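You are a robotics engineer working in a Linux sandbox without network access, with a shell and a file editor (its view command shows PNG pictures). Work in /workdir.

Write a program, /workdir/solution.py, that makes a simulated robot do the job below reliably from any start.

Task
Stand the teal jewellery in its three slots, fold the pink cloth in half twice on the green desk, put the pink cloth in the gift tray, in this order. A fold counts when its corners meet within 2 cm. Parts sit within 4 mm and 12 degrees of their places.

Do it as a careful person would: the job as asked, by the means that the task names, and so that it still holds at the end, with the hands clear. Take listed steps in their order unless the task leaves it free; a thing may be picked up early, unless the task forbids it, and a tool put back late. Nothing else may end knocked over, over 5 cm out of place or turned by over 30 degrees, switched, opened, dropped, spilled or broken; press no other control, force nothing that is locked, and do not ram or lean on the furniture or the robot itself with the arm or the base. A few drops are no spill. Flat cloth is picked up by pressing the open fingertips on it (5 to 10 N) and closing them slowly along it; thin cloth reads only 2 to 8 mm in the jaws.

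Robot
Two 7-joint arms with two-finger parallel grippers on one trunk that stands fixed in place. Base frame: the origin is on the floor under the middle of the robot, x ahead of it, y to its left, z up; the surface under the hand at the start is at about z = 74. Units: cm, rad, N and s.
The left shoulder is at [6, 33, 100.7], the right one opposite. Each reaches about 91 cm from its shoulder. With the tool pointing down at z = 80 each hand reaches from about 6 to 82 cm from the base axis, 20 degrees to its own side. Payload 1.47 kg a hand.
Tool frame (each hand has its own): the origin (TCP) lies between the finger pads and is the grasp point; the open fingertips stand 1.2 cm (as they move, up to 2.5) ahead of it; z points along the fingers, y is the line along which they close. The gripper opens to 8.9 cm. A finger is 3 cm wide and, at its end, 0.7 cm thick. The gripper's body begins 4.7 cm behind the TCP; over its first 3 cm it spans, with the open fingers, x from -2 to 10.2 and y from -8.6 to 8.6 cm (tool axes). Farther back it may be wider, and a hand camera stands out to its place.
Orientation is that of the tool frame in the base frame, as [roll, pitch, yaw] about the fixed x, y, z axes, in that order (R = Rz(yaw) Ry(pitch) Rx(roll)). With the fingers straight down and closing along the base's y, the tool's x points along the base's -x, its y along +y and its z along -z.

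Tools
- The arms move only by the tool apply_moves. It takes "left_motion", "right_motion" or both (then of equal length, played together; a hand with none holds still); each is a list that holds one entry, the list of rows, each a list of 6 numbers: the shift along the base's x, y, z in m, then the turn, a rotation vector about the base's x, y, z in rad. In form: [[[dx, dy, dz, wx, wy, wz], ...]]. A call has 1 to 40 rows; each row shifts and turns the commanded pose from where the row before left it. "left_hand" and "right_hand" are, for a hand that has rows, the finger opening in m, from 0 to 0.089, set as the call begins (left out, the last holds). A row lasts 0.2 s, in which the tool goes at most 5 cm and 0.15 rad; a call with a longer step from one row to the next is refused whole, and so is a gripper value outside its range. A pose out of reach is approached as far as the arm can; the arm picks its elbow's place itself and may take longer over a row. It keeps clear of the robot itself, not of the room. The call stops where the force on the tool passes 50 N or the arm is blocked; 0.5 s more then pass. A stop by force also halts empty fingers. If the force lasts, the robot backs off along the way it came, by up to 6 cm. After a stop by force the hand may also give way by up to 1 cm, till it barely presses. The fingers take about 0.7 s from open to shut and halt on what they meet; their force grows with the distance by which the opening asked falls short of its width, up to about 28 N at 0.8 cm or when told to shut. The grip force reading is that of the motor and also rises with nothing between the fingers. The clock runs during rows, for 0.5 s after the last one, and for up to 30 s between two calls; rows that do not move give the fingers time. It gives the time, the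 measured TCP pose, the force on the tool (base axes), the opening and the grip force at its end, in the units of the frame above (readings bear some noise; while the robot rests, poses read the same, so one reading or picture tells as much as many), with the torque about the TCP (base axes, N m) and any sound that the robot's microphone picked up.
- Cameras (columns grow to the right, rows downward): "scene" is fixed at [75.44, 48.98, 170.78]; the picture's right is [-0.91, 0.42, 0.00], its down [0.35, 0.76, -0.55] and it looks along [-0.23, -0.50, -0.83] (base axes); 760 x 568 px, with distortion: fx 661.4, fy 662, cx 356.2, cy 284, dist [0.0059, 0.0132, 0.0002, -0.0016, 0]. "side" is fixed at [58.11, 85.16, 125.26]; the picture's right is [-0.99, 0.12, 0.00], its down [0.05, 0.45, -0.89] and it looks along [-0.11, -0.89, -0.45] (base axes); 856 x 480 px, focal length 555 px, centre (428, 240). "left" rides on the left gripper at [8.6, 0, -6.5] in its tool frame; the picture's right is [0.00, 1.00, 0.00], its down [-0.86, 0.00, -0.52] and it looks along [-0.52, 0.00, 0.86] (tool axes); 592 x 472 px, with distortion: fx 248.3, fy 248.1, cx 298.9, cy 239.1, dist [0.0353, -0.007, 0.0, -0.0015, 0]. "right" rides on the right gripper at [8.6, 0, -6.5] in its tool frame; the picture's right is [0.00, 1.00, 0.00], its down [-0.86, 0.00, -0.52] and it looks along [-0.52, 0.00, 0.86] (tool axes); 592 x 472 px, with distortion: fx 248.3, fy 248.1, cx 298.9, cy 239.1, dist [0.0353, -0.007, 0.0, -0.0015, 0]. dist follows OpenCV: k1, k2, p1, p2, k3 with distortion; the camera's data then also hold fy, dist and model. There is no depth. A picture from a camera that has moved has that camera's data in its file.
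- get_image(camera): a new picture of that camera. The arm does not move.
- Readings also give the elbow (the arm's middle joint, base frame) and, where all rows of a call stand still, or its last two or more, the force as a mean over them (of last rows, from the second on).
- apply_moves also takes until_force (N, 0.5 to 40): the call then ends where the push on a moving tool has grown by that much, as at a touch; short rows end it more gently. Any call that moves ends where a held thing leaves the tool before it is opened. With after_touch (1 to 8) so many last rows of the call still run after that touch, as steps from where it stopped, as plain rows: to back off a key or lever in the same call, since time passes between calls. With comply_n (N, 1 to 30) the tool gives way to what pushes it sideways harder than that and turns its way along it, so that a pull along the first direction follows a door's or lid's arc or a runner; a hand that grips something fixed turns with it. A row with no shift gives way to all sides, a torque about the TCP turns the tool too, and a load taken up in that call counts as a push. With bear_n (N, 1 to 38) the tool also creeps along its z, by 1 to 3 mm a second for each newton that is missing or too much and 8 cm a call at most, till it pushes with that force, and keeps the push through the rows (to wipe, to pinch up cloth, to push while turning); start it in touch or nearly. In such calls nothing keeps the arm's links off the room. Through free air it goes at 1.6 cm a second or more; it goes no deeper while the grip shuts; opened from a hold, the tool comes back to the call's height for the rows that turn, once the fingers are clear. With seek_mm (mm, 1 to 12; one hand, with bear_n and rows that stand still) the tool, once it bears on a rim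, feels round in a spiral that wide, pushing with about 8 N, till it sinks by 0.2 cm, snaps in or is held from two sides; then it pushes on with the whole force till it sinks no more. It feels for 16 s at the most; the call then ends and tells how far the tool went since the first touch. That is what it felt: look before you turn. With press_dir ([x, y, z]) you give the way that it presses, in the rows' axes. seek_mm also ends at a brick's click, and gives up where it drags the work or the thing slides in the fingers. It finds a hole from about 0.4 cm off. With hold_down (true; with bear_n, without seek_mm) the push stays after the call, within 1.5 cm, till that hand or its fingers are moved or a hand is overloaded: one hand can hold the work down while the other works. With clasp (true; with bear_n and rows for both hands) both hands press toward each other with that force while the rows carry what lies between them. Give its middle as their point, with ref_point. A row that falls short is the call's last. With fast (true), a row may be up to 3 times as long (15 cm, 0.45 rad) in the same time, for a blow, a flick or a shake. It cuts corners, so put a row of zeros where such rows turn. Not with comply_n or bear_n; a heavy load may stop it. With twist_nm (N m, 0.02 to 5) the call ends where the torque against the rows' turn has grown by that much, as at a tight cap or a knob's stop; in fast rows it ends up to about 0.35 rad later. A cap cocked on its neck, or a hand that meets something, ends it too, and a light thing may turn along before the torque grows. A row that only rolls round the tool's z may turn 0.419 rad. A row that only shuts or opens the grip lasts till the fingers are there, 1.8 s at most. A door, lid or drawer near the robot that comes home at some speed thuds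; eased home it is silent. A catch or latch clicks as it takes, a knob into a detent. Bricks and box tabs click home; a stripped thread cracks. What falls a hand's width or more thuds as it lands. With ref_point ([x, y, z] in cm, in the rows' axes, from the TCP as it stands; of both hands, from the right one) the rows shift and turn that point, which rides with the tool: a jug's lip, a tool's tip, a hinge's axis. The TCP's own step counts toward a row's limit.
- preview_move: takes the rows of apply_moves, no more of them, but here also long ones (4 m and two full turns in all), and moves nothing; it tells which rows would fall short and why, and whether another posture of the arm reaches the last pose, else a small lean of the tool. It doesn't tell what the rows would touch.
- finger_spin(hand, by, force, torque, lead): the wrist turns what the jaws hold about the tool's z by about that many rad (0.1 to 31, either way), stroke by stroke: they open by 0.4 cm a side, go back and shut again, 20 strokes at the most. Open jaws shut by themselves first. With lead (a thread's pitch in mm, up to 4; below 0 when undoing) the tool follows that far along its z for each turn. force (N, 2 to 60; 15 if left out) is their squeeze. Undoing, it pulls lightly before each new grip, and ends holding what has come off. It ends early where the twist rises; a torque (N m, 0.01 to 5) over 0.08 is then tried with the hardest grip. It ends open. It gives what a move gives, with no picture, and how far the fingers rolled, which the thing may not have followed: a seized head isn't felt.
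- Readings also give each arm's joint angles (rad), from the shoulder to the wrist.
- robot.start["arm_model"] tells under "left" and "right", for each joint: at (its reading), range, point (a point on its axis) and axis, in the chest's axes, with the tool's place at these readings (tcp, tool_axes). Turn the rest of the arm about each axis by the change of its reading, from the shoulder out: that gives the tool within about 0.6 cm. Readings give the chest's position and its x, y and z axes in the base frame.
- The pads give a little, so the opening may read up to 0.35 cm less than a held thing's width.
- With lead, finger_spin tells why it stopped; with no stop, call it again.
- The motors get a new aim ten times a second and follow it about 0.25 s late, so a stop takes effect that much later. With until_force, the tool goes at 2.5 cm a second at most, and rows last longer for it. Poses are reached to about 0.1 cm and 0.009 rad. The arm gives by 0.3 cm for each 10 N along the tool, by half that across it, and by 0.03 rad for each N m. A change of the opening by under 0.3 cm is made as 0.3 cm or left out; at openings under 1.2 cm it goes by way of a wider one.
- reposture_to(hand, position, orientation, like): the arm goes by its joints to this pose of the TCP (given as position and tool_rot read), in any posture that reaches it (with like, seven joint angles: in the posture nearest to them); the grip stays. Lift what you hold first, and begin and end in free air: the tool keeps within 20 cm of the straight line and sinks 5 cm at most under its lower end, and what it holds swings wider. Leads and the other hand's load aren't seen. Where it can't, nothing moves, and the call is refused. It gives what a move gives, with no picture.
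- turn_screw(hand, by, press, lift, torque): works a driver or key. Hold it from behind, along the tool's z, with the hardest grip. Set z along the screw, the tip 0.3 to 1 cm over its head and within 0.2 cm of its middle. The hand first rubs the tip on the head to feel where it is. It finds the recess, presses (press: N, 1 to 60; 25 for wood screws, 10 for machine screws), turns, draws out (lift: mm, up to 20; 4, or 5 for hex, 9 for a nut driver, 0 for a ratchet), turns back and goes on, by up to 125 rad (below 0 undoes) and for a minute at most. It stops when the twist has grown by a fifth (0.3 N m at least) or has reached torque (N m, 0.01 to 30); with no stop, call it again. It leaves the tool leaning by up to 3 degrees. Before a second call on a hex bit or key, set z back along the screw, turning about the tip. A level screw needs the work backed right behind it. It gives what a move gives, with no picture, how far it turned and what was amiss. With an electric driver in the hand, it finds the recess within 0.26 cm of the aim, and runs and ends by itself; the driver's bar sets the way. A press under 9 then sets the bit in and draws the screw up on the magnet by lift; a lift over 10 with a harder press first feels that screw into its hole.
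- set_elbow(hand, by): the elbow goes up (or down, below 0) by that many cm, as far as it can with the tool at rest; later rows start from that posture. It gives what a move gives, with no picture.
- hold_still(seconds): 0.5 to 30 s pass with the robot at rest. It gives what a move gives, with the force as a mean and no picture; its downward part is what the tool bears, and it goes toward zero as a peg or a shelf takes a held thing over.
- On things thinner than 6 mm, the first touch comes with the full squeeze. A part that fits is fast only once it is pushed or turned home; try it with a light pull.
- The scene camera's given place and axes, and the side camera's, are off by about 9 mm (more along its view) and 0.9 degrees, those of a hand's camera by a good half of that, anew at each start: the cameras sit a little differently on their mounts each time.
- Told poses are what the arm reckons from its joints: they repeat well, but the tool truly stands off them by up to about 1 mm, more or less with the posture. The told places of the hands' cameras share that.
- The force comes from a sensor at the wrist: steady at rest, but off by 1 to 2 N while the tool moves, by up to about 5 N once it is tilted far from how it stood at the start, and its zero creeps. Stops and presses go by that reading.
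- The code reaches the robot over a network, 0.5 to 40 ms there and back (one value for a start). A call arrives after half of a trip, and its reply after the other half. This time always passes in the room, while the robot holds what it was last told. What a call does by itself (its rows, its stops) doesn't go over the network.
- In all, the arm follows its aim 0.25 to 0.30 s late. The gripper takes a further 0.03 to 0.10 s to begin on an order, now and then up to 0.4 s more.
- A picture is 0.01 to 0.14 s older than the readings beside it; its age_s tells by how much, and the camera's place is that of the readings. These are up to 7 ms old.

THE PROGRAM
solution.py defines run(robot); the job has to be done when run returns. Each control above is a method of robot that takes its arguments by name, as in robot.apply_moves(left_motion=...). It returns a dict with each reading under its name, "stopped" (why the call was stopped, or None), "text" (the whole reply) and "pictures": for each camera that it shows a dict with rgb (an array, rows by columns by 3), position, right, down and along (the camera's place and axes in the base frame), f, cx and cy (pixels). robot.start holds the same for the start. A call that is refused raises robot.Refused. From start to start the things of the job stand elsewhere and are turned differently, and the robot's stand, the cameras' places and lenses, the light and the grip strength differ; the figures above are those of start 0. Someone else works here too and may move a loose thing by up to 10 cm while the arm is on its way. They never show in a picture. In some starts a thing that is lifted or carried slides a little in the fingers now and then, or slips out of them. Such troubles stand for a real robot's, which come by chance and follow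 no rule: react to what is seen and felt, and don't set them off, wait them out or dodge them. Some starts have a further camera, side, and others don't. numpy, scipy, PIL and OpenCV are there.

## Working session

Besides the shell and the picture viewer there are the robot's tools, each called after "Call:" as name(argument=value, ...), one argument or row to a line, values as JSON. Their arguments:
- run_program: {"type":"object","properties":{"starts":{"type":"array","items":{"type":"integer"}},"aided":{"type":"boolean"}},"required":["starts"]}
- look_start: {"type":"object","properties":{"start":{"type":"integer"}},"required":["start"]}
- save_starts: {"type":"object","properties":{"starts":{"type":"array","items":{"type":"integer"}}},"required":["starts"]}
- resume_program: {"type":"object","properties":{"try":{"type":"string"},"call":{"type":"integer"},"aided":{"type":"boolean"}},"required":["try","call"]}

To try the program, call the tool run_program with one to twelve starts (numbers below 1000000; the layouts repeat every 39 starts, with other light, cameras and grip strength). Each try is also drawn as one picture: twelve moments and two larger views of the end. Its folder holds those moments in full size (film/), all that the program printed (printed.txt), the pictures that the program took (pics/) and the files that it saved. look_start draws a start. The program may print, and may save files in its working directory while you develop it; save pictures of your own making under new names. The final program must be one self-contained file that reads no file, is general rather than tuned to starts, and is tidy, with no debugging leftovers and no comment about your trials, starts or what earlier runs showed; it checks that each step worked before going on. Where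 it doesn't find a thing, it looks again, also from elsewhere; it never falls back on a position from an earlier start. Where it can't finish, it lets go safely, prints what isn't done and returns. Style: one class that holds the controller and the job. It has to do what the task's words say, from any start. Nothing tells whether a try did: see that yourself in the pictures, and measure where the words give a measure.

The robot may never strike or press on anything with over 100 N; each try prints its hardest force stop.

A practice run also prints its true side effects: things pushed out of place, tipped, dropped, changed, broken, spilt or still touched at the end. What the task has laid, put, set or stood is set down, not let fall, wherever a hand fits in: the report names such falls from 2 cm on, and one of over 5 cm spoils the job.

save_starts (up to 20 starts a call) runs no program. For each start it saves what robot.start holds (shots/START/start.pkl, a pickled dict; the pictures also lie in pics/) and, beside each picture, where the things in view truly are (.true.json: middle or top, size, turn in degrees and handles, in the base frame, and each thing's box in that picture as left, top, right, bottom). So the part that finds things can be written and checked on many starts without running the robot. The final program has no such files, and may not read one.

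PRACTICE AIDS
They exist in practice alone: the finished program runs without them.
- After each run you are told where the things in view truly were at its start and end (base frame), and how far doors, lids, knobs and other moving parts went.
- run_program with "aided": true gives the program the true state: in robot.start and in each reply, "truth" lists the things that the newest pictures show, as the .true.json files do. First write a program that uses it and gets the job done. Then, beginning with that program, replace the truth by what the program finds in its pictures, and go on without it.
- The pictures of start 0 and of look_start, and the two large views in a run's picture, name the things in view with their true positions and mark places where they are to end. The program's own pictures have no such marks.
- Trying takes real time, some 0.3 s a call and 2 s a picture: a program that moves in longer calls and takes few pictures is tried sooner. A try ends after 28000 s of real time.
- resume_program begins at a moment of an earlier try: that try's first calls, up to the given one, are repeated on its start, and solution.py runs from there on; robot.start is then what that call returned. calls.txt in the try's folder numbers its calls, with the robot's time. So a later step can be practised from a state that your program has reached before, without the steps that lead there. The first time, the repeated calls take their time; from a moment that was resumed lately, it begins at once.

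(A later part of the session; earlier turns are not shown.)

View /workdir/view/scene_0.png

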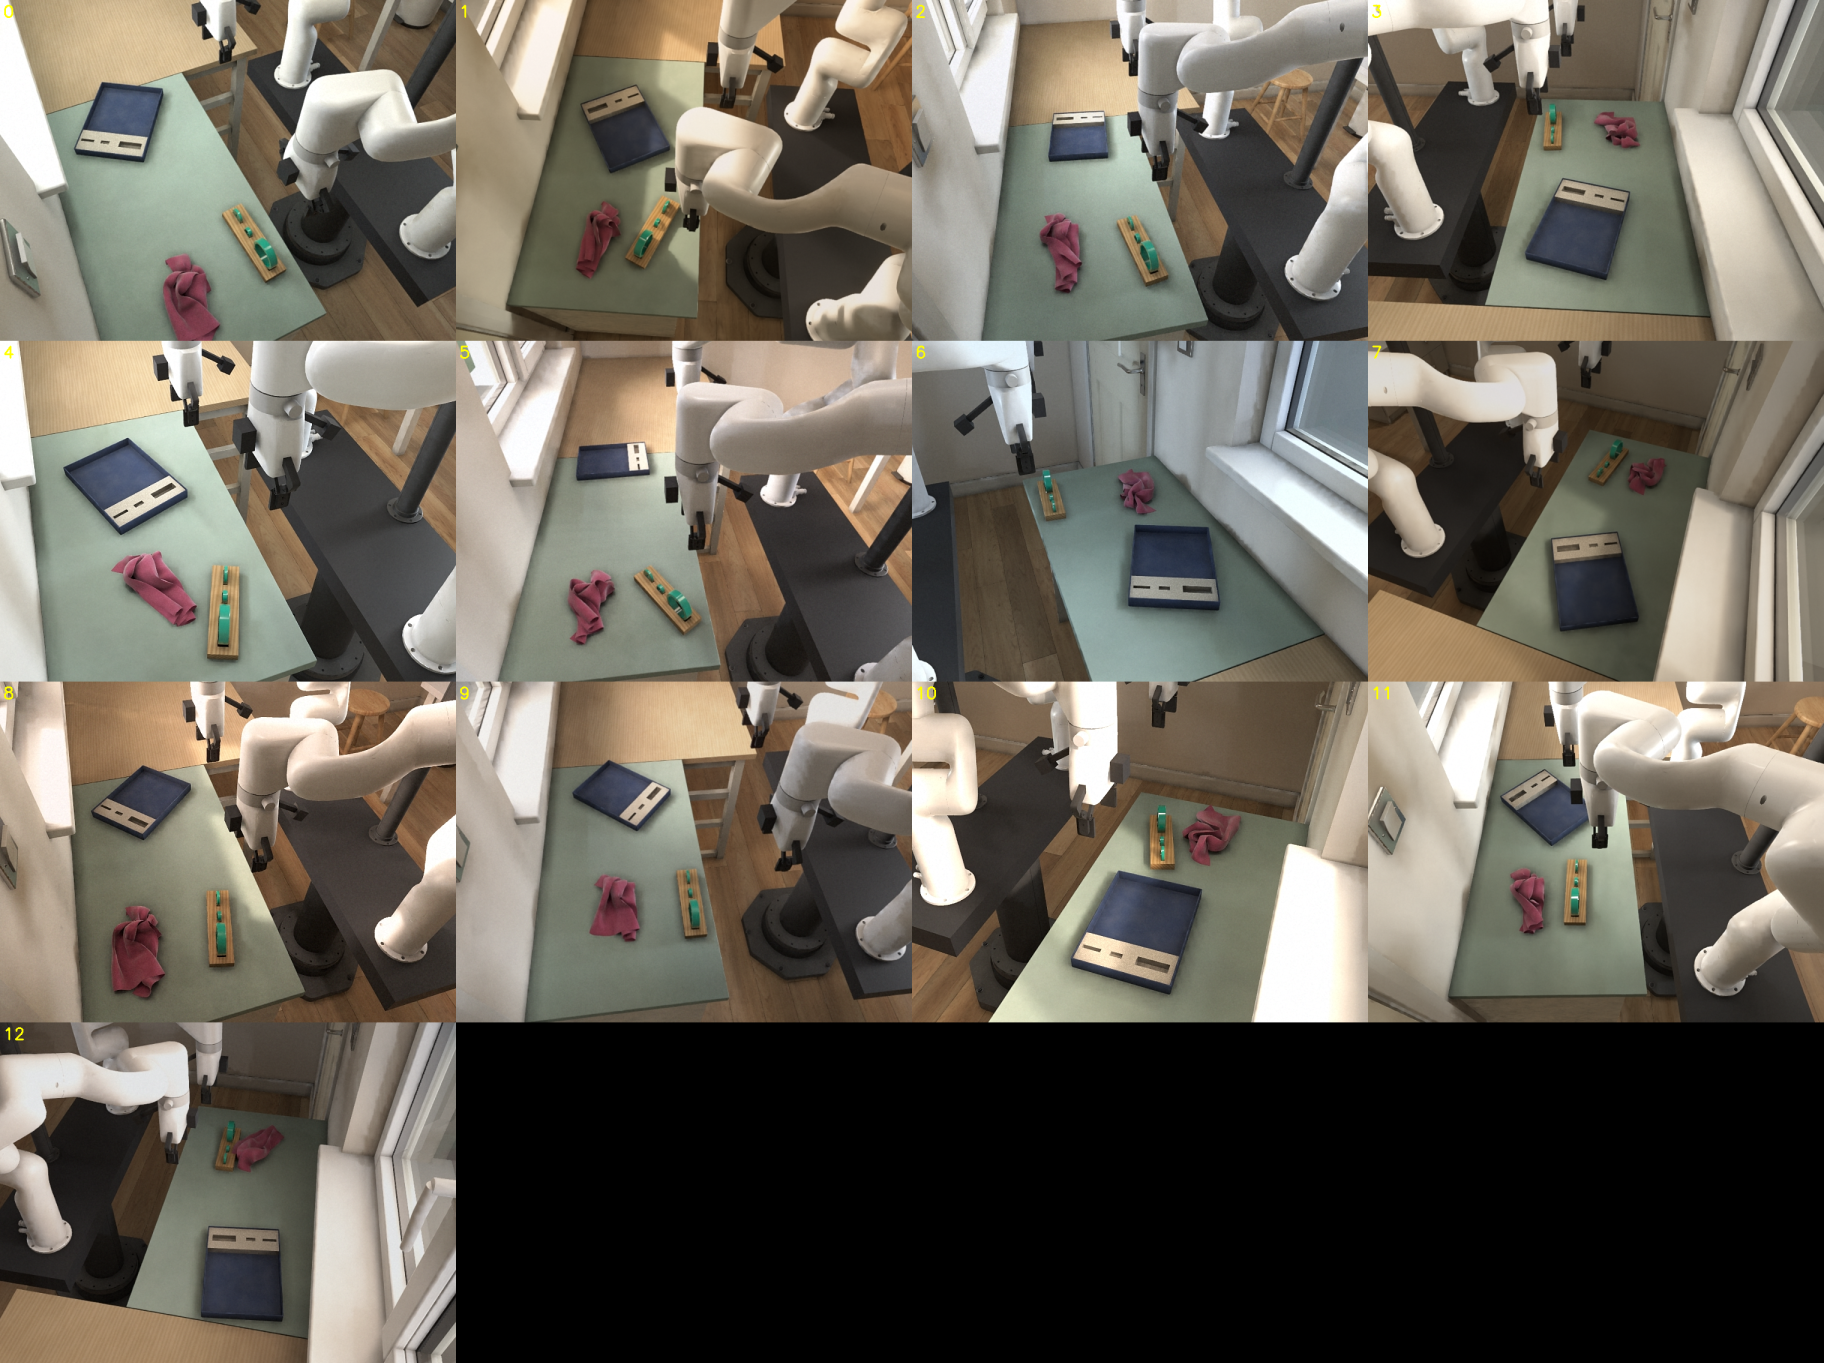

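View /workdir/view/scene_13.png

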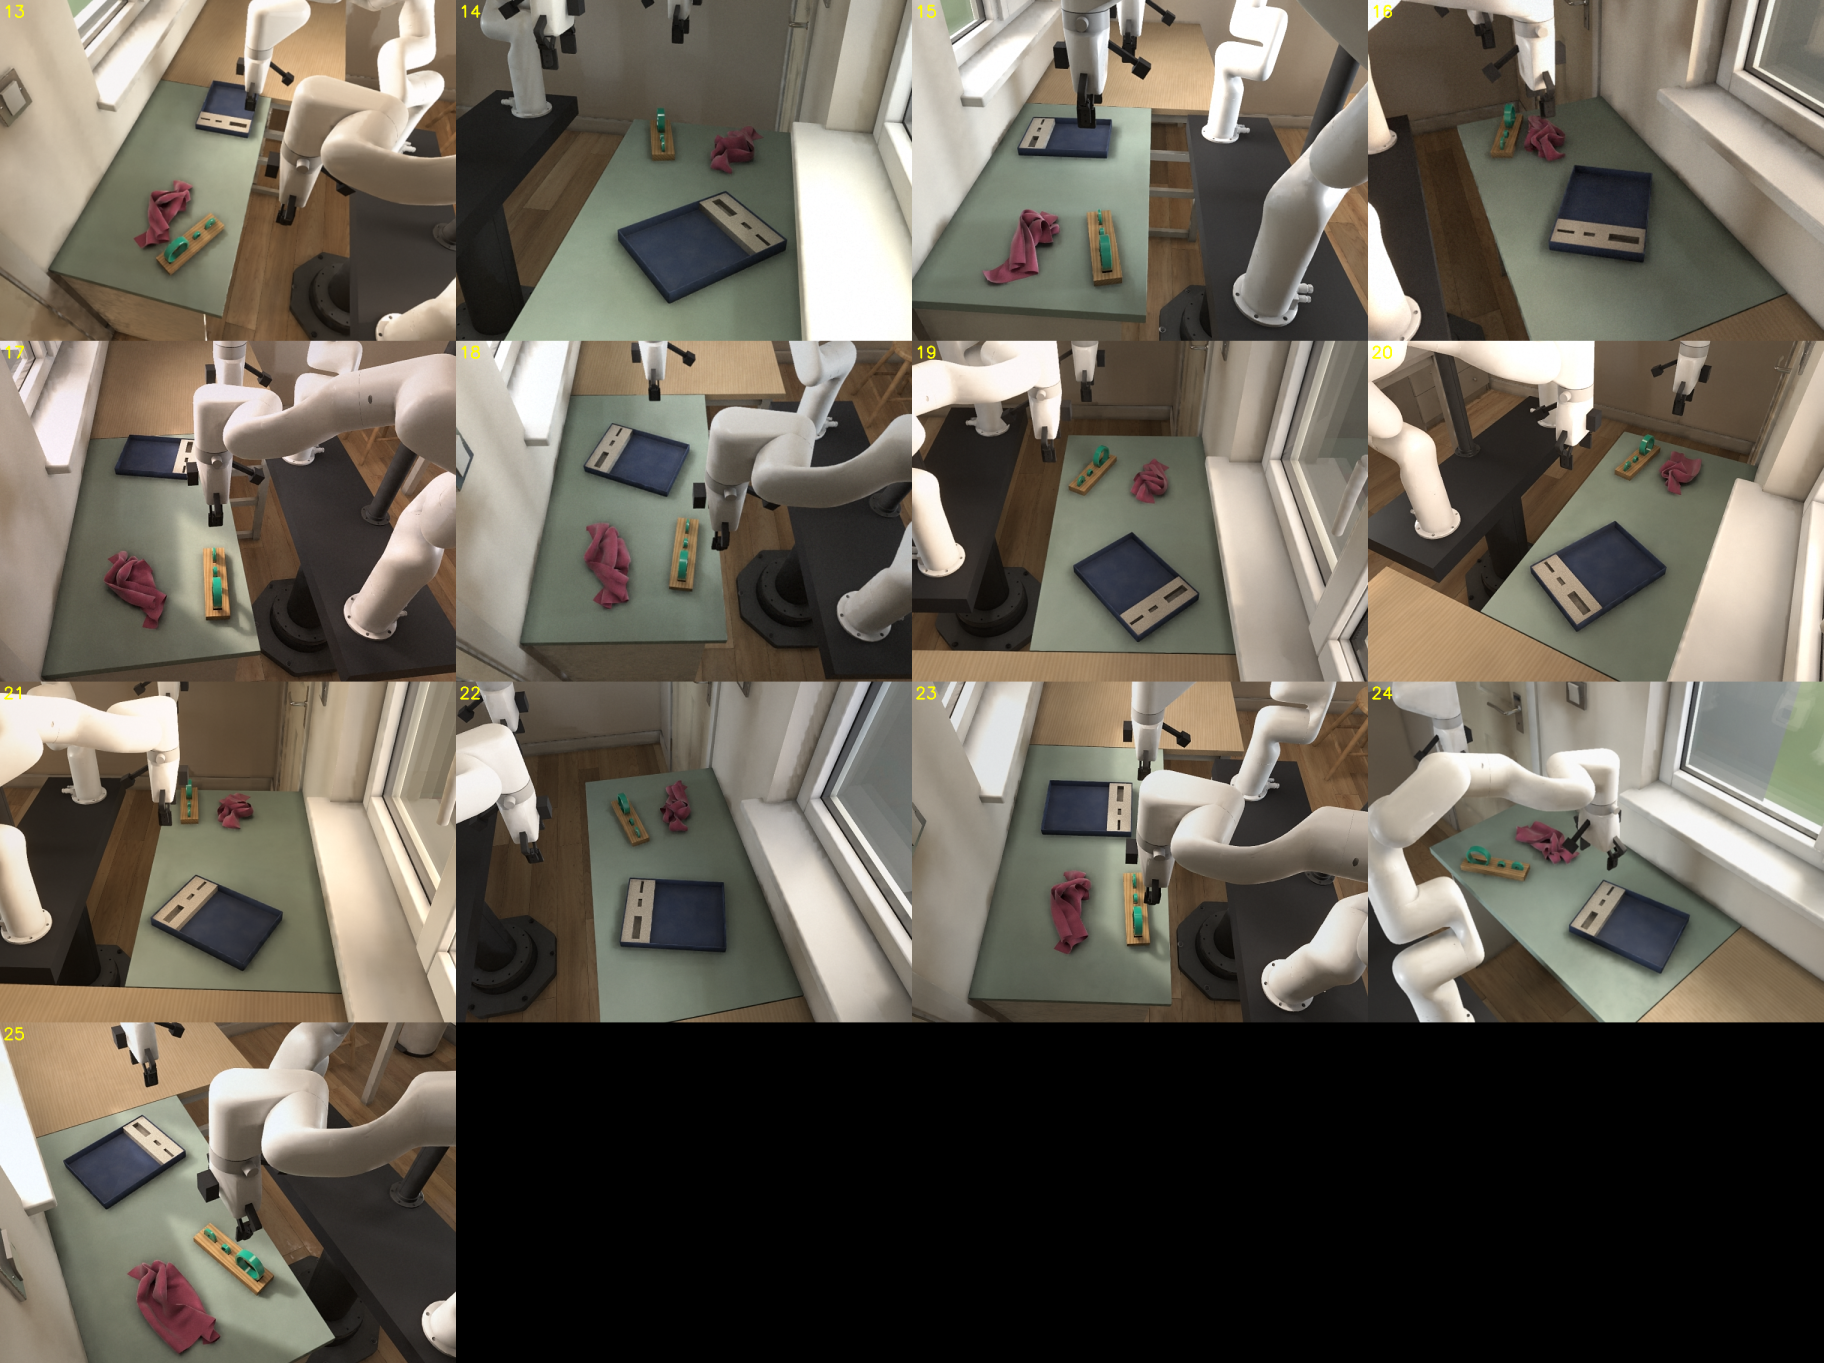

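View /workdir/view/scene_26.png

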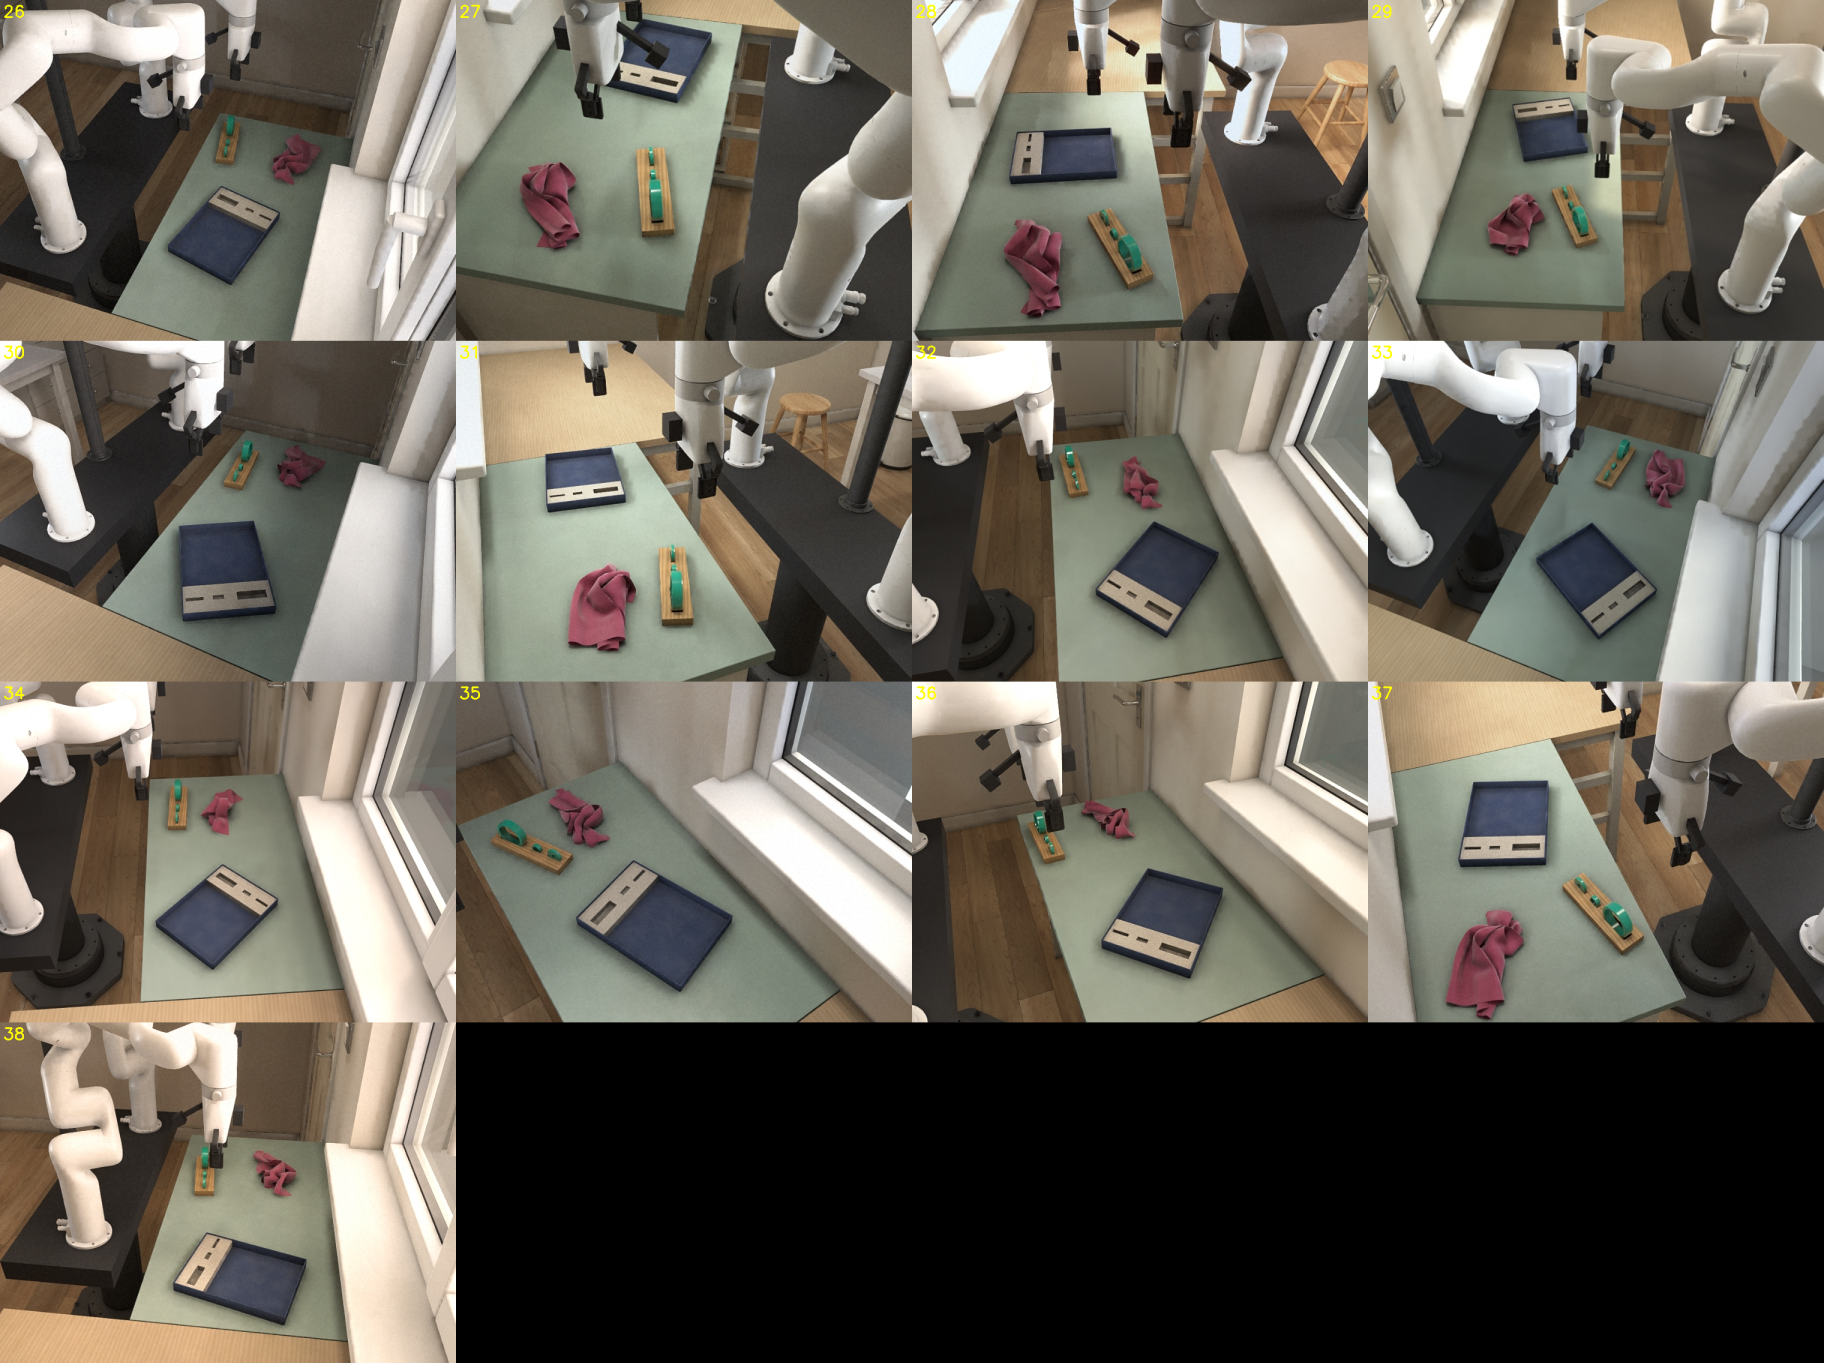

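```bash
cd /workdir; cat > dev/truth.py <<'E'
import json,glob,pickle,numpy as np
def truth(s):
    T={}
    for f in glob.glob(f'/workdir/shots/{s}/pics/*.true.json'):
        for t in json.load(open(f))['things']: T[t['name']]=t
    return T
def start(s): return pickle.load(open(f'/workdir/shots/{s}/start.pkl','rb'))
E
python3 - <<'E'
import sys; sys.path.insert(0,'dev')
from truth import *
for s in range(40):
    T=truth(s); d=start(s)
    g=lambda n,k='centre':T[n][k][:2]
    print(s,'side' in d['pictures'],'desk',g('green desk','top'),T['green desk']['top'][2],T['green desk']['size'],T['green desk']['yaw'],'tray',g('blue gift tray'),T['blue gift tray']['yaw'],'rest',g('jewellery rest'),T['jewellery rest']['yaw'],'cloth',g('pink cloth'),T['pink cloth']['lies_open'],len(T), T['teal resin bangle']['size'][0], d['pictures']['left']['f'],d['pictures']['left']['rgb'].shape)
E
```

```text
0 True desk [64.9, -6.2] 74.0 [87.4, 48.0] -90.0 tray [65.7, -37.5] -33.0 rest [47.6, 15.5] -85.0 cloth [68.1, 21.7] 0.25 8 7.6 248.3 (472, 592, 3)
1 True desk [64.9, -11.2] 74.0 [87.4, 48.0] -90.0 tray [66.0, -23.7] -151.0 rest [53.2, 11.4] -114.0 cloth [68.4, 13.4] 0.18 8 7.6 248.3 (472, 592, 3)
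2 True desk [59.9, -6.2] 74.0 [87.4, 48.0] -90.0 tray [57.7, -38.3] 175.0 rest [46.0, 17.0] -80.0 cloth [66.3, 12.3] 0.22 8 7.6 248.3 (472, 592, 3)
3 True desk [54.9, -11.2] 74.0 [87.4, 48.0] -90.0 tray [50.3, -32.3] -14.0 rest [37.5, 10.3] -84.0 cloth [61.0, 11.0] 0.27 8 7.6 248.3 (472, 592, 3)
4 True desk [54.9, -16.2] 74.0 [87.4, 48.0] -90.0 tray [55.5, -31.8] 21.0 rest [43.6, 12.6] -112.0 cloth [55.7, 1.5] 0.2 8 7.6 248.3 (472, 592, 3)
5 True desk [64.9, -21.2] 74.0 [87.4, 48.0] -90.0 tray [66.2, -60.1] 92.0 rest [50.9, 5.3] -56.0 cloth [70.9, 4.3] 0.19 8 7.6 248.3 (472, 592, 3)
6 True desk [64.9, -6.2] 74.0 [87.4, 48.0] -90.0 tray [68.4, -20.3] 155.0 rest [46.2, 21.3] -94.0 cloth [73.1, 15.8] 0.26 8 7.6 248.3 (472, 592, 3)
7 True desk [59.9, -6.2] 74.0 [87.4, 48.0] -90.0 tray [58.6, -27.6] 28.0 rest [49.2, 19.8] -100.0 cloth [63.7, 19.6] 0.18 8 7.6 248.3 (472, 592, 3)
8 True desk [59.9, -6.2] 74.0 [87.4, 48.0] -90.0 tray [60.4, -35.5] -46.0 rest [49.5, 17.2] -104.0 cloth [70.5, 16.6] 0.27 8 7.6 248.3 (472, 592, 3)
9 True desk [74.9, -1.2] 74.0 [87.4, 48.0] -90.0 tray [73.8, -28.4] 50.0 rest [55.8, 16.7] -91.0 cloth [76.6, 14.3] 0.24 8 7.6 248.3 (472, 592, 3)
10 True desk [59.9, -21.2] 74.0 [87.4, 48.0] -90.0 tray [53.7, -29.6] -178.0 rest [48.7, 0.8] -71.0 cloth [59.9, 8.0] 0.26 8 7.6 248.3 (472, 592, 3)
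11 True desk [49.9, -6.2] 74.0 [87.4, 48.0] -90.0 tray [52.9, -24.8] -137.0 rest [42.8, 9.5] -92.0 cloth [56.4, 11.7] 0.18 8 7.6 248.3 (472, 592, 3)
12 True desk [59.9, -6.2] 74.0 [87.4, 48.0] -90.0 tray [63.0, -35.0] 7.0 rest [50.8, 14.6] -89.0 cloth [60.2, 16.7] 0.28 8 7.6 248.3 (472, 592, 3)
13 True desk [74.9, -6.2] 74.0 [87.4, 48.0] -90.0 tray [65.6, -38.8] 0.0 rest [63.3, 21.4] -122.0 cloth [74.1, 12.8] 0.23 8 7.6 248.3 (472, 592, 3)
14 True desk [64.9, -11.2] 74.0 [87.4, 48.0] -90.0 tray [68.5, -22.3] -48.0 rest [51.5, 20.0] -76.0 cloth [72.5, 18.4] 0.23 9 7.6 248.3 (472, 592, 3)
15 True desk [54.9, -6.2] 74.0 [87.4, 48.0] -90.0 tray [57.6, -24.9] -89.0 rest [40.5, 21.7] -77.0 cloth [57.7, 21.4] 0.21 8 7.6 248.3 (472, 592, 3)
16 True desk [54.9, -11.2] 74.0 [87.4, 48.0] -90.0 tray [56.1, -21.0] 147.0 rest [43.1, 20.3] -115.0 cloth [52.6, 14.9] 0.22 8 7.6 248.3 (472, 592, 3)
17 True desk [59.9, -6.2] 74.0 [87.4, 48.0] -90.0 tray [57.3, -35.6] 78.0 rest [43.5, 19.2] -94.0 cloth [65.1, 17.6] 0.24 8 7.6 248.3 (472, 592, 3)
18 True desk [64.9, -6.2] 74.0 [87.4, 48.0] -90.0 tray [63.5, -18.6] -112.0 rest [49.6, 15.4] -97.0 cloth [69.9, 17.9] 0.26 8 7.6 248.3 (472, 592, 3)
19 True desk [59.9, -16.2] 74.0 [87.4, 48.0] -90.0 tray [60.0, -41.0] -141.0 rest [46.0, 5.2] -118.0 cloth [65.9, 0.9] 0.2 8 7.6 248.3 (472, 592, 3)
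20 True desk [59.9, -6.2] 74.0 [87.4, 48.0] -90.0 tray [55.1, -28.1] 153.0 rest [47.1, 21.6] -99.0 cloth [61.1, 21.4] 0.23 9 7.6 248.3 (472, 592, 3)
21 True desk [59.9, -6.2] 74.0 [87.4, 48.0] -90.0 tray [55.6, -29.7] 59.0 rest [43.6, 26.2] -85.0 cloth [60.0, 23.4] 0.22 8 7.6 248.3 (472, 592, 3)
22 True desk [74.9, -11.2] 74.0 [87.4, 48.0] -90.0 tray [72.6, -28.4] 76.0 rest [64.2, 9.5] -76.0 cloth [81.5, 13.7] 0.22 8 7.6 248.3 (472, 592, 3)
23 True desk [59.9, -6.2] 74.0 [87.4, 48.0] -90.0 tray [60.0, -20.7] 90.0 rest [44.2, 13.8] -85.0 cloth [62.6, 13.8] 0.22 8 7.6 248.3 (472, 592, 3)
24 True desk [59.9, -16.2] 74.0 [87.4, 48.0] -90.0 tray [60.5, -39.6] 18.0 rest [45.5, 4.9] -56.0 cloth [64.7, 2.7] 0.27 8 7.6 248.3 (472, 592, 3)
25 True desk [54.9, -21.2] 74.0 [87.4, 48.0] -90.0 tray [54.5, -44.8] 107.0 rest [41.5, -3.3] -70.0 cloth [59.4, -0.1] 0.3 8 7.6 248.3 (472, 592, 3)
26 True desk [54.9, -6.2] 74.0 [87.4, 48.0] -90.0 tray [49.5, -17.7] -14.0 rest [38.4, 21.5] -80.0 cloth [61.8, 19.8] 0.27 8 7.6 248.3 (472, 592, 3)
27 True desk [49.9, -6.2] 74.0 [87.4, 48.0] -90.0 tray [44.6, -28.1] -8.0 rest [35.6, 15.0] -73.0 cloth [54.7, 21.5] 0.2 8 7.6 248.3 (472, 592, 3)
28 True desk [59.9, -16.2] 74.0 [87.4, 48.0] -90.0 tray [60.8, -22.6] -87.0 rest [46.8, 10.8] -66.0 cloth [64.2, 14.6] 0.23 8 7.6 248.3 (472, 592, 3)
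29 True desk [59.9, -6.2] 74.0 [87.4, 48.0] -90.0 tray [59.0, -27.1] -165.0 rest [48.6, 11.3] -68.0 cloth [63.3, 14.2] 0.22 8 7.6 248.3 (472, 592, 3)
30 True desk [54.9, -6.2] 74.0 [87.4, 48.0] -90.0 tray [50.4, -29.4] -149.0 rest [38.9, 12.5] -84.0 cloth [55.0, 20.1] 0.27 8 7.6 248.3 (472, 592, 3)
31 True desk [59.9, -11.2] 74.0 [87.4, 48.0] -90.0 tray [56.5, -36.9] -7.0 rest [46.7, 12.0] -107.0 cloth [61.5, 12.1] 0.25 8 7.6 248.3 (472, 592, 3)
32 True desk [64.9, -11.2] 74.0 [87.4, 48.0] -90.0 tray [67.2, -30.1] 136.0 rest [47.8, 14.3] -84.0 cloth [68.6, 6.0] 0.23 8 7.6 248.3 (472, 592, 3)
33 True desk [59.9, -6.2] 74.0 [87.4, 48.0] -90.0 tray [59.2, -22.8] -121.0 rest [52.2, 20.6] -98.0 cloth [69.1, 20.6] 0.3 8 7.6 248.3 (472, 592, 3)
34 True desk [64.9, -16.2] 74.0 [87.4, 48.0] -90.0 tray [60.5, -36.4] -45.0 rest [50.2, 10.1] -93.0 cloth [64.5, 7.3] 0.2 8 7.6 248.3 (472, 592, 3)
35 True desk [69.9, -6.2] 74.0 [87.4, 48.0] -90.0 tray [71.8, -16.5] 21.0 rest [57.7, 18.6] -62.0 cloth [72.9, 22.4] 0.22 8 7.6 248.3 (472, 592, 3)
36 True desk [64.9, -6.2] 74.0 [87.4, 48.0] -90.0 tray [65.5, -24.6] 135.0 rest [45.6, 18.5] -88.0 cloth [67.6, 22.8] 0.23 8 7.6 248.3 (472, 592, 3)
37 True desk [64.9, -11.2] 74.0 [87.4, 48.0] -90.0 tray [61.4, -23.9] -18.0 rest [48.6, 10.0] -72.0 cloth [74.1, 11.9] 0.26 8 7.6 248.3 (472, 592, 3)
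38 True desk [49.9, -16.2] 74.0 [87.4, 48.0] -90.0 tray [49.5, -44.7] 74.0 rest [34.0, -0.2] -83.0 cloth [56.4, 4.6] 0.24 8 7.6 248.3 (472, 592, 3)
39 True desk [64.9, -6.2] 74.0 [87.4, 48.0] -90.0 tray [65.7, -37.5] -33.0 rest [47.6, 15.5] -85.0 cloth [68.1, 21.7] 0.25 8 7.6 248.3 (472, 592, 3)
```

```bash
cd /workdir; cat > solution.py <<'E'
import numpy as np, pickle, time, os
from scipy.spatial.transform import Rotation as Rot
DOWN=np.diag([-1.,1,-1])
def Rz(a): return Rot.from_euler('z',a).as_matrix()
class J:
    def __init__(s,r):
        s.r=r; s.last=r.start
        s.p={h:np.array(r.start[h+'_position']) for h in('left','right')}
        s.R={h:Rot.from_euler('xyz',r.start[h+'_tool_rot']).as_matrix() for h in('left','right')}
        s.n=0
    def move(s,h,p,R=None,w=None,v=4.,**k):
        p=np.array(p,float); R=s.R[h] if R is None else R
        rv=Rot.from_matrix(R@s.R[h].T).as_rotvec()
        n=int(max(1,np.ceil(np.linalg.norm(p-s.p[h])/v),np.ceil(np.linalg.norm(rv)/0.13)))
        rows=[list((p-s.p[h])/100/n)+list(rv/n)]*n
        if w is not None: k[h+'_hand']=w/100
        t=time.time()
        o=s.r.apply_moves(**{h+'_motion':[rows]},**k); s.last=o
        s.p[h]=p; s.R[h]=R
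        if o['stopped']: s.p[h]=np.array(o[h+'_position'])
        print(h,p,o['stopped'],o[h+'_position'],o[h+'_ft_force'],o[h+'_gripper_width'],o['clock'],list(o.get('pictures',{})),round(time.time()-t,2))
        return o
    def pic(s,c):
        t=time.time()
        o=s.r.get_image(camera=c); s.n+=1
        pickle.dump(o,open(f'p{s.n:02d}_{c}.pkl','wb')); print('pic',c,time.time()-t)
        return o
def run(robot):
    print(os.getcwd(),os.listdir('.'))
    j=J(robot); T={t['name']:t for t in robot.start['truth']} if isinstance(robot.start['truth'],list) else robot.start['truth']
    print(T)
    print([m for m in dir(robot) if not m.startswith('_')])
    c=np.array(T['teal resin ring']['centre']); yaw=np.radians(T['jewellery rest']['yaw']+90)
    o=j.move('left',c+[0,0,10],Rz(yaw)@DOWN); print(o['text']); print(o.keys())
    o=j.pic('left'); print(o['text']); print(o.keys())
    j.move('left',c+[0,-3,6],Rz(yaw)@DOWN); j.pic('left')
    j.move('left',c+[0,0,10],Rz(yaw+np.pi/2)@DOWN); j.pic('left')
    t=T['blue gift tray']; yaw=np.radians(t['yaw']); c=np.array(t['centre'])+Rz(yaw)@[0,10.3,0]
    j.move('right',c+[0,0,8],Rz(yaw+np.pi/2)@DOWN); j.pic('right')
    j.move('right',c+[0,0,5],Rz(yaw)@DOWN); j.pic('right')
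    print(robot.preview_move(right_motion=[[[0.2,0,0,0,0,0]]]))
    j.move('right',[45,-30,100],DOWN)
    cl=T['pink cloth']; c=np.array(cl['own_corners'][2])
    j.move('left',[62,21,92],DOWN); j.pic('left')
    c=c+[-1,-1.5,0]
    j.move('left',[c[0],c[1],79],DOWN,w=4); j.pic('left')
    o=j.move('left',[c[0],c[1],73],DOWN,v=0.5,until_force=5); print(o['text'])
    o=robot.apply_moves(left_motion=[[[0]*6]*8],left_hand=0,bear_n=6); print(o['text'])
    j.p['left']=np.array(o['left_position'])
    j.move('left',[c[0],c[1],95],v=2); j.pic('left'); j.pic('side')
    o=j.move('left',[62,10,122],v=2); print(o['text'])
    robot.hold_still(seconds=2)
    j.pic('side'); j.pic('scene'); j.pic('left'); o=j.pic('right'); print(o['truth'])
E
```

```text
(no output)
```

Call:
run_program(
  starts=[0],
  aided=true,
)

```text
start 0: the program ran to its end; ended at 36 s after 27 calls; force stops 0; side effects: none; picture: runs/003_start0/film.png
truly, at the start (base frame, cm): blue gift tray middle [65.7, -37.5, 75.4], turned -33.0 degrees; teal resin bangle middle [47.2, 20.8, 78.2], turned 95.0 degrees; teal resin ring middle [47.8, 13.4, 76.5], turned 95.0 degrees; teal resin pendant middle [48.3, 8.1, 76.7], turned 95.0 degrees; pink cloth middle [68.1, 21.7, 75.5], its own corners [[70.0, 11.8, 74.1], [63.8, 19.8, 74.2], [74.2, 33.5, 74.4], [70.9, 28.4, 74.6]], 25% lying open; green desk top [64.9, -6.2, 74.0], turned -90.0 degrees; gift tray top [63.7, -40.6, 74.4], turned -33.0 degrees; jewellery rest middle [47.6, 15.5, 75.0], turned -85.0 degrees
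truly, at the end (base frame, cm): blue gift tray middle [65.7, -37.5, 75.4], turned -33.0 degrees; teal resin bangle middle [47.2, 20.8, 78.2], turned 95.0 degrees; teal resin ring middle [47.8, 13.4, 76.5], turned 95.0 degrees; teal resin pendant middle [48.3, 8.1, 76.7], turned 95.0 degrees; pink cloth middle [68.3, 22.6, 75.4], its own corners [[70.0, 11.8, 74.1], [63.8, 19.8, 74.2], [74.1, 34.2, 74.1], [70.7, 30.0, 74.8]], 27% lying open; green desk top [64.9, -6.2, 74.0], turned -90.0 degrees; gift tray top [63.7, -40.6, 74.4], turned -33.0 degrees; jewellery rest middle [47.6, 15.5, 75.0], turned -85.0 degrees
chest position: [-0.01, -0.02, 100.73]
chest axes: [[1.0, 0.0, 0.0001], [0.0, 1.0, 0.0001], [-0.0001, -0.0001, 1.0]]
left [73.2 32.  95. ] None [73.06, 32.06, 94.47] [0.1, 0.2, -0.3] 0.08 30.3 [] 7.76
pic left 2.191412925720215
pic side 0.6753003597259521
left [ 62.  10. 122.] None [65.53, 17.58, 112.09] [0.0, -0.4, 0.0] 0.08 33.5 [] 1.75
clock: 33.5
left_position: [65.53, 17.58, 112.09]
left_tool_rot: [-3.14, -0.001, 3.14]
left_ft_force: [0.0, -0.4, 0.0]
left_torque: [0.06, 0.01, 0.0]
left_gripper_width: 0.08
left_gripper_force: 0.0
left_joint angles: [0.208, 0.808, 0.192, 0.398, -0.147, 1.943, -2.857]
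left_elbow: [29.99, 26.9, 117.21]
left hand out of reach, approached as far as the arm can: row 13 (row 13: the arm is stretched; short by 1.0 cm and 0.0 rad)
right_position: [36.68, -28.49, 106.13]
right_tool_rot: [3.138, 0.0, 2.875]
right_ft_force: [-0.1, -0.4, -0.2]
right_torque: [0.06, -0.01, 0.01]
right_gripper_width: 8.89
right_gripper_force: 0.0
right_joint angles: [2.053, -1.536, -0.684, 2.155, -0.946, 2.244, -1.566]
right_elbow: [22.41, -57.31, 105.81]
left joints allow a turn about the tool's z of: [0.175, -5.934]
chest position: [0.0, -0.01, 100.73]
chest axes: [[1.0, 0.0, 0.0], [0.0, 1.0, 0.0], [0.0, 0.0, 1.0]]
pic side 0.6630005836486816
pic scene 0.9474878311157227
pic left 0.7846829891204834
pic right 0.6471638679504395
[{'name': 'blue gift tray', 'centre': [65.7, -37.5, 75.4], 'size': [20.6, 28.0, 2.8], 'yaw': -33.0, 'tilt': 0, 'foot_top_z': [74.0, 76.8]}, {'name': 'teal resin bangle', 'centre': [47.2, 20.8, 78.2], 'size': [7.6, 7.6, 2.0], 'yaw': 95.0, 'tilt': 90, 'foot_top_z': [74.1, 82.3]}, {'name': 'teal resin ring', 'centre': [47.8, 13.4, 76.5], 'size': [2.6, 2.6, 1.0], 'yaw': 95.0, 'tilt': 90, 'foot_top_z': [75.1, 77.9]}, {'name': 'teal resin pendant', 'centre': [48.3, 8.1, 76.7], 'size': [4.0, 4.0, 0.7], 'yaw': 95.0, 'tilt': 90, 'foot_top_z': [74.6, 78.8]}, {'name': 'pink cloth', 'centre': [68.3, 22.6, 75.4], 'corners': [[64.6, 11.2, 74.7], [69.9, 10.8, 74.9], [74.1, 34.2, 74.1], [63.4, 31.8, 74.5]], 'top_z': 79.7, 'own_corners': [[70.0, 11.8, 74.1], [63.8, 19.8, 74.2], [74.1, 34.2, 74.1], [70.7, 30.0, 74.8]], 'lies_open': 0.27}, {'name': 'green desk', 'top': [64.9, -6.2, 74.0], 'size': [87.4, 48.0], 'yaw': -90.0}, {'name': 'gift tray', 'top': [63.7, -40.6, 74.4], 'size': [19.8, 19.8], 'yaw': -33.0}, {'name': 'jewellery rest', 'centre': [47.6, 15.5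, 75.0], 'size': [21.0, 6.0, 2.0], 'yaw': -85.0, 'tilt': 0, 'foot_top_z': [74.0, 76.0]}]
```

```bash
cd /workdir; ls -R runs/003_start0 | head -80; cat runs/003_start0/calls.txt | cut -c1-200; cut -c1-400 runs/003_start0/printed.txt | head -120
```

```text
runs/003_start0:
calls.txt
film
film.png
p01_left.pkl
p02_left.pkl
p03_left.pkl
p04_right.pkl
p05_right.pkl
p06_left.pkl
p07_left.pkl
p08_left.pkl
p09_side.pkl
p10_side.pkl
p11_scene.pkl
p12_left.pkl
p13_right.pkl
pics
printed.txt
solution.py

runs/003_start0/film:
00_0s.png
01_6s.png
02_6s.png
03_11s.png
04_17s.png
05_17s.png
06_28s.png
07_28s.png
08_33s.png
09_36s.png
10_36s.png
11_36s.png

runs/003_start0/pics:
000_left.json
000_left.png
000_right.json
000_right.png
000_scene.json
000_scene.png
000_side.json
000_side.png
002_left.json
002_left.png
004_left.json
004_left.png
007_left.json
007_left.png
009_right.json
009_right.png
012_right.json
012_right.png
017_left.json
017_left.png
019_left.json
019_left.png
024_left.json
024_left.png
025_side.json
025_side.png
029_side.json
029_side.png
030_scene.json
030_scene.png
031_left.json
031_left.png
032_right.json
032_right.png
1 1.8 s apply_moves
2 1.8 s get_image
3 2.8 s apply_moves
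4 2.8 s get_image
5 5.9 s apply_moves
6 5.9 s get_image
7 8.3 s apply_moves
8 8.3 s get_image
9 11.4 s apply_moves
10 11.5 s get_image
11 11.5 s preview_move
12 13.8 s apply_moves
13 17.0 s apply_moves
14 17.0 s get_image
15 18.8 s apply_moves
16 18.8 s get_image
17 20.8 s apply_moves
18 27.7 s apply_moves
19 30.3 s apply_moves
20 30.3 s get_image
21 30.3 s get_image
22 33.5 s apply_moves
23 36.0 s hold_still
24 36.0 s get_image
25 36.0 s get_image
26 36.1 s get_image
27 36.1 s get_image
/workdir/runs/003_start0 ['.link', 'solution.py', 'printed.txt', 'pics']
{'blue gift tray': {'name': 'blue gift tray', 'centre': [65.7, -37.5, 75.4], 'size': [20.6, 28.0, 2.8], 'yaw': -33.0, 'tilt': 0, 'foot_top_z': [74.0, 76.8]}, 'teal resin bangle': {'name': 'teal resin bangle', 'centre': [47.2, 20.8, 78.2], 'size': [7.6, 7.6, 2.0], 'yaw': 95.0, 'tilt': 90, 'foot_top_z': [74.1, 82.3]}, 'teal resin ring': {'name': 'teal resin ring', 'centre': [47.8, 13.4, 76.5], 'size
['Refused', 'start']
left [47.8 13.4 86.5] None [47.77, 13.39, 86.51] [0.1, -0.3, 0.1] 8.89 1.8 [] 0.9
clock: 1.8
left_position: [47.77, 13.39, 86.51]
left_tool_rot: [3.138, -0.003, -3.058]
left_ft_force: [0.1, -0.3, 0.1]
left_torque: [0.04, 0.01, 0.01]
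left_gripper_width: 8.89
left_gripper_force: 0.0
left_joint angles: [0.686, 0.117, -0.251, 2.218, 0.038, 0.815, -2.648]
left_elbow: [13.42, 28.61, 129.19]
right_position: [40.24, -22.92, 105.95]
right_tool_rot: [-3.141, 0.0, -3.141]
right_ft_force: [-0.1, -0.2, 0.4]
right_torque: [0.04, 0.0, 0.01]
right_gripper_width: 8.89
right_gripper_force: 0.0
right_joint angles: [1.342, -0.653, -0.773, 2.155, -0.44, 1.494, -2.424]
right_elbow: [6.21, -48.21, 126.3]
left joints allow a turn about the tool's z of: [0.349, -5.76]
chest position: [0.0, -0.01, 100.73]
chest axes: [[1.0, -0.0001, 0.0], [0.0001, 1.0, 0.0], [0.0, 0.0, 1.0]]
dict_keys(['stopped', 'text', 'clock', 'left_position', 'left_tool_rot', 'left_ft_force', 'left_torque', 'left_gripper_width', 'left_gripper_force', 'left_joint angles', 'left_elbow', 'right_position', 'right_tool_rot', 'right_ft_force', 'right_torque', 'right_gripper_width', 'right_gripper_force', 'right_joint angles', 'right_elbow', "left joints allow a turn about the tool's z of", 'chest positi
pic left 0.6821925640106201
taken
dict_keys(['stopped', 'text', 'taken', 'truth', 'pictures'])
left [47.8 10.4 82.5] None [47.8, 10.36, 82.52] [0.1, 0.0, 0.0] 8.89 2.8 [] 0.55
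pic left 0.7083513736724854
left [47.8 13.4 86.5] None [47.85, 13.39, 86.58] [0.3, -0.2, 0.2] 8.89 5.9 [] 1.47
pic left 1.0536587238311768
right [ 71.30978206 -28.86169315  83.4       ] None [62.97, -27.32, 89.49] [-0.3, -0.9, 0.1] 8.89 8.3 [] 1.32
pic right 0.6743459701538086
right [ 71.30978206 -28.86169315  80.4       ] None [62.97, -27.31, 86.5] [0.1, -0.2, 0.3] 8.89 11.4 [] 1.51
pic right 0.9239764213562012
{'stopped': None, 'text': 'right hand would fall short: row 1 (row 1: joint 1 at its end (1 is at the shoulder); short by 5.7 cm and 0.0 rad; no clear posture reaches the last pose from here; it does with the tool turned by [-0.035, -0.524, 0.0] rad about the base axes)', 'right hand would fall short': 'row 1 (row 1: joint 1 at its end (1 is at the shoulder); short by 5.7 cm and 0.0 rad; no clear 
right [ 45. -30. 100.] None [36.66, -28.49, 106.13] [-0.4, -0.6, -0.3] 8.89 13.8 [] 1.24
left [62. 21. 92.] None [61.97, 20.92, 91.97] [0.5, -0.5, -0.3] 8.89 17.0 [] 1.64
pic left 1.033601999282837
left [73.2 32.  79. ] None [73.27, 31.83, 79.11] [0.6, -0.4, 0.6] 4.0 18.8 [] 1.12
pic left 0.6675574779510498
left [73.2 32.  73. ] stopped in row 7 (left hand): the force on the tool changed by as much as was asked; the commanded pose now lies on the row's line, as far along as the tool got [73.27, 31.88, 76.57] [0.2, 0.0, 0.9] 4.03 20.8 [] 2.96
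clock: 20.8
left_position: [73.27, 31.88, 76.57]
left_tool_rot: [-3.14, -0.002, 3.136]
left_ft_force: [0.2, 0.0, 0.9]
left_torque: [-0.01, 0.02, 0.01]
left_gripper_width: 4.03
left_gripper_force: 0.2
left_joint angles: [-0.075, 0.951, 0.143, 1.204, -0.136, 0.997, -3.063]
left_elbow: [32.9, 34.3, 113.5]
right_position: [36.67, -28.48, 106.14]
right_tool_rot: [3.138, 0.0, 2.875]
right_ft_force: [-0.1, -0.1, 0.0]
right_torque: [0.01, -0.02, 0.0]
right_gripper_width: 8.89
right_gripper_force: 0.0
right_joint angles: [2.053, -1.536, -0.684, 2.155, -0.946, 2.244, -1.566]
right_elbow: [22.41, -57.31, 105.81]
left joints allow a turn about the tool's z of: [0.175, -6.283]
chest position: [0.0, -0.01, 100.73]
chest axes: [[1.0, 0.0, 0.0], [0.0, 1.0, 0.0], [0.0, 0.0, 1.0]]
stopped in row 7 (left hand): the force on the tool changed by as much as was asked; the commanded pose now lies on the row's line, as far along as the tool got
clock: 27.7
left_position: [73.32, 31.8, 76.59]
left_tool_rot: [3.14, 0.011, 3.138]
left_ft_force: [0.7, -0.9, 6.1]
left_mean force: [0.62, -0.94, 6.08]
left_torque: [-0.05, 0.04, 0.01]
left_gripper_width: 0.08
left_gripper_force: 0.0
left_joint angles: [-0.073, 0.944, 0.143, 1.222, -0.141, 0.976, -3.058]
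left_elbow: [32.78, 34.17, 113.7]
right_position: [36.66, -28.49, 106.14]
right_tool_rot: [3.138, 0.0, 2.875]
right_ft_force: [-0.1, -0.1, -0.2]
right_mean force: [-0.14, -0.13, -0.09]
right_torque: [0.01, -0.01, 0.01]
right_gripper_width: 8.89
right_gripper_force: 0.0
right_joint angles: [2.053, -1.536, -0.684, 2.155, -0.946, 2.244, -1.566]
right_elbow: [22.41, -57.31, 105.81]
left joints allow a turn about the tool's z of: [0.175, -6.283]
chest position: [-0.01, -0.02, 100.73]
chest axes: [[1.0, 0.0, 0.0001], [0.0, 1.0, 0.0001], [-0.0001, -0.0001, 1.0]]
left [73.2 32.  95. ] None [73.06, 32.06, 94.47] [0.1, 0.2, -0.3] 0.08 30.3 [] 7.76
pic left 2.191412925720215
pic side 0.6753003597259521
left [ 62.  10. 122.] None [65.53, 17.58, 112.09] [0.0, -0.4, 0.0] 0.08 33.5 [] 1.75
clock: 33.5
left_position: [65.53, 17.58, 112.09]
left_tool_rot: [-3.14, -0.001, 3.14]
left_ft_force: [0.0, -0.4, 0.0]
left_torque: [0.06, 0.01, 0.0]
left_gripper_width: 0.08
left_gripper_force: 0.0
left_joint angles: [0.208, 0.808, 0.192, 0.398, -0.147, 1.943, -2.857]
left_elbow: [29.99, 26.9, 117.21]
left hand out of reach, approached as far as the arm can: row 13 (row 13: the arm is stretched; short by 1.0 cm and 0.0 rad)
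right_position: [36.68, -28.49, 106.13]
right_tool_rot: [3.138, 0.0, 2.875]
right_ft_force: [-0.1, -0.4, -0.2]
right_torque: [0.06, -0.01, 0.01]
right_gripper_width: 8.89
right_gripper_force: 0.0
right_joint angles: [2.053, -1.536, -0.684, 2.155, -0.946, 2.244, -1.566]
right_elbow: [22.41, -57.31, 105.81]
left joints allow a turn about the tool's z of: [0.175, -5.934]
chest position: [0.0, -0.01, 100.73]
chest axes: [[1.0, 0.0, 0.0], [0.0, 1.0, 0.0], [0.0, 0.0, 1.0]]
pic side 0.6630005836486816
pic scene 0.9474878311157227
pic left 0.7846829891204834
pic right 0.6471638679504395
[{'name': 'blue gift tray', 'centre': [65.7, -37.5, 75.4], 'size': [20.6, 28.0, 2.8], 'yaw': -33.0, 'tilt': 0, 'foot_top_z': [74.0, 76.8]}, {'name': 'teal resin bangle', 'centre': [47.2, 20.8, 78.2], 'size': [7.6, 7.6, 2.0], 'yaw': 95.0, 'tilt': 90, 'foot_top_z': [74.1, 82.3]}, {'name': 'teal resin ring', 'centre': [47.8, 13.4, 76.5], 'size': [2.6, 2.6, 1.0], 'yaw': 95.0, 'tilt': 90, 'foot_top_z':
```

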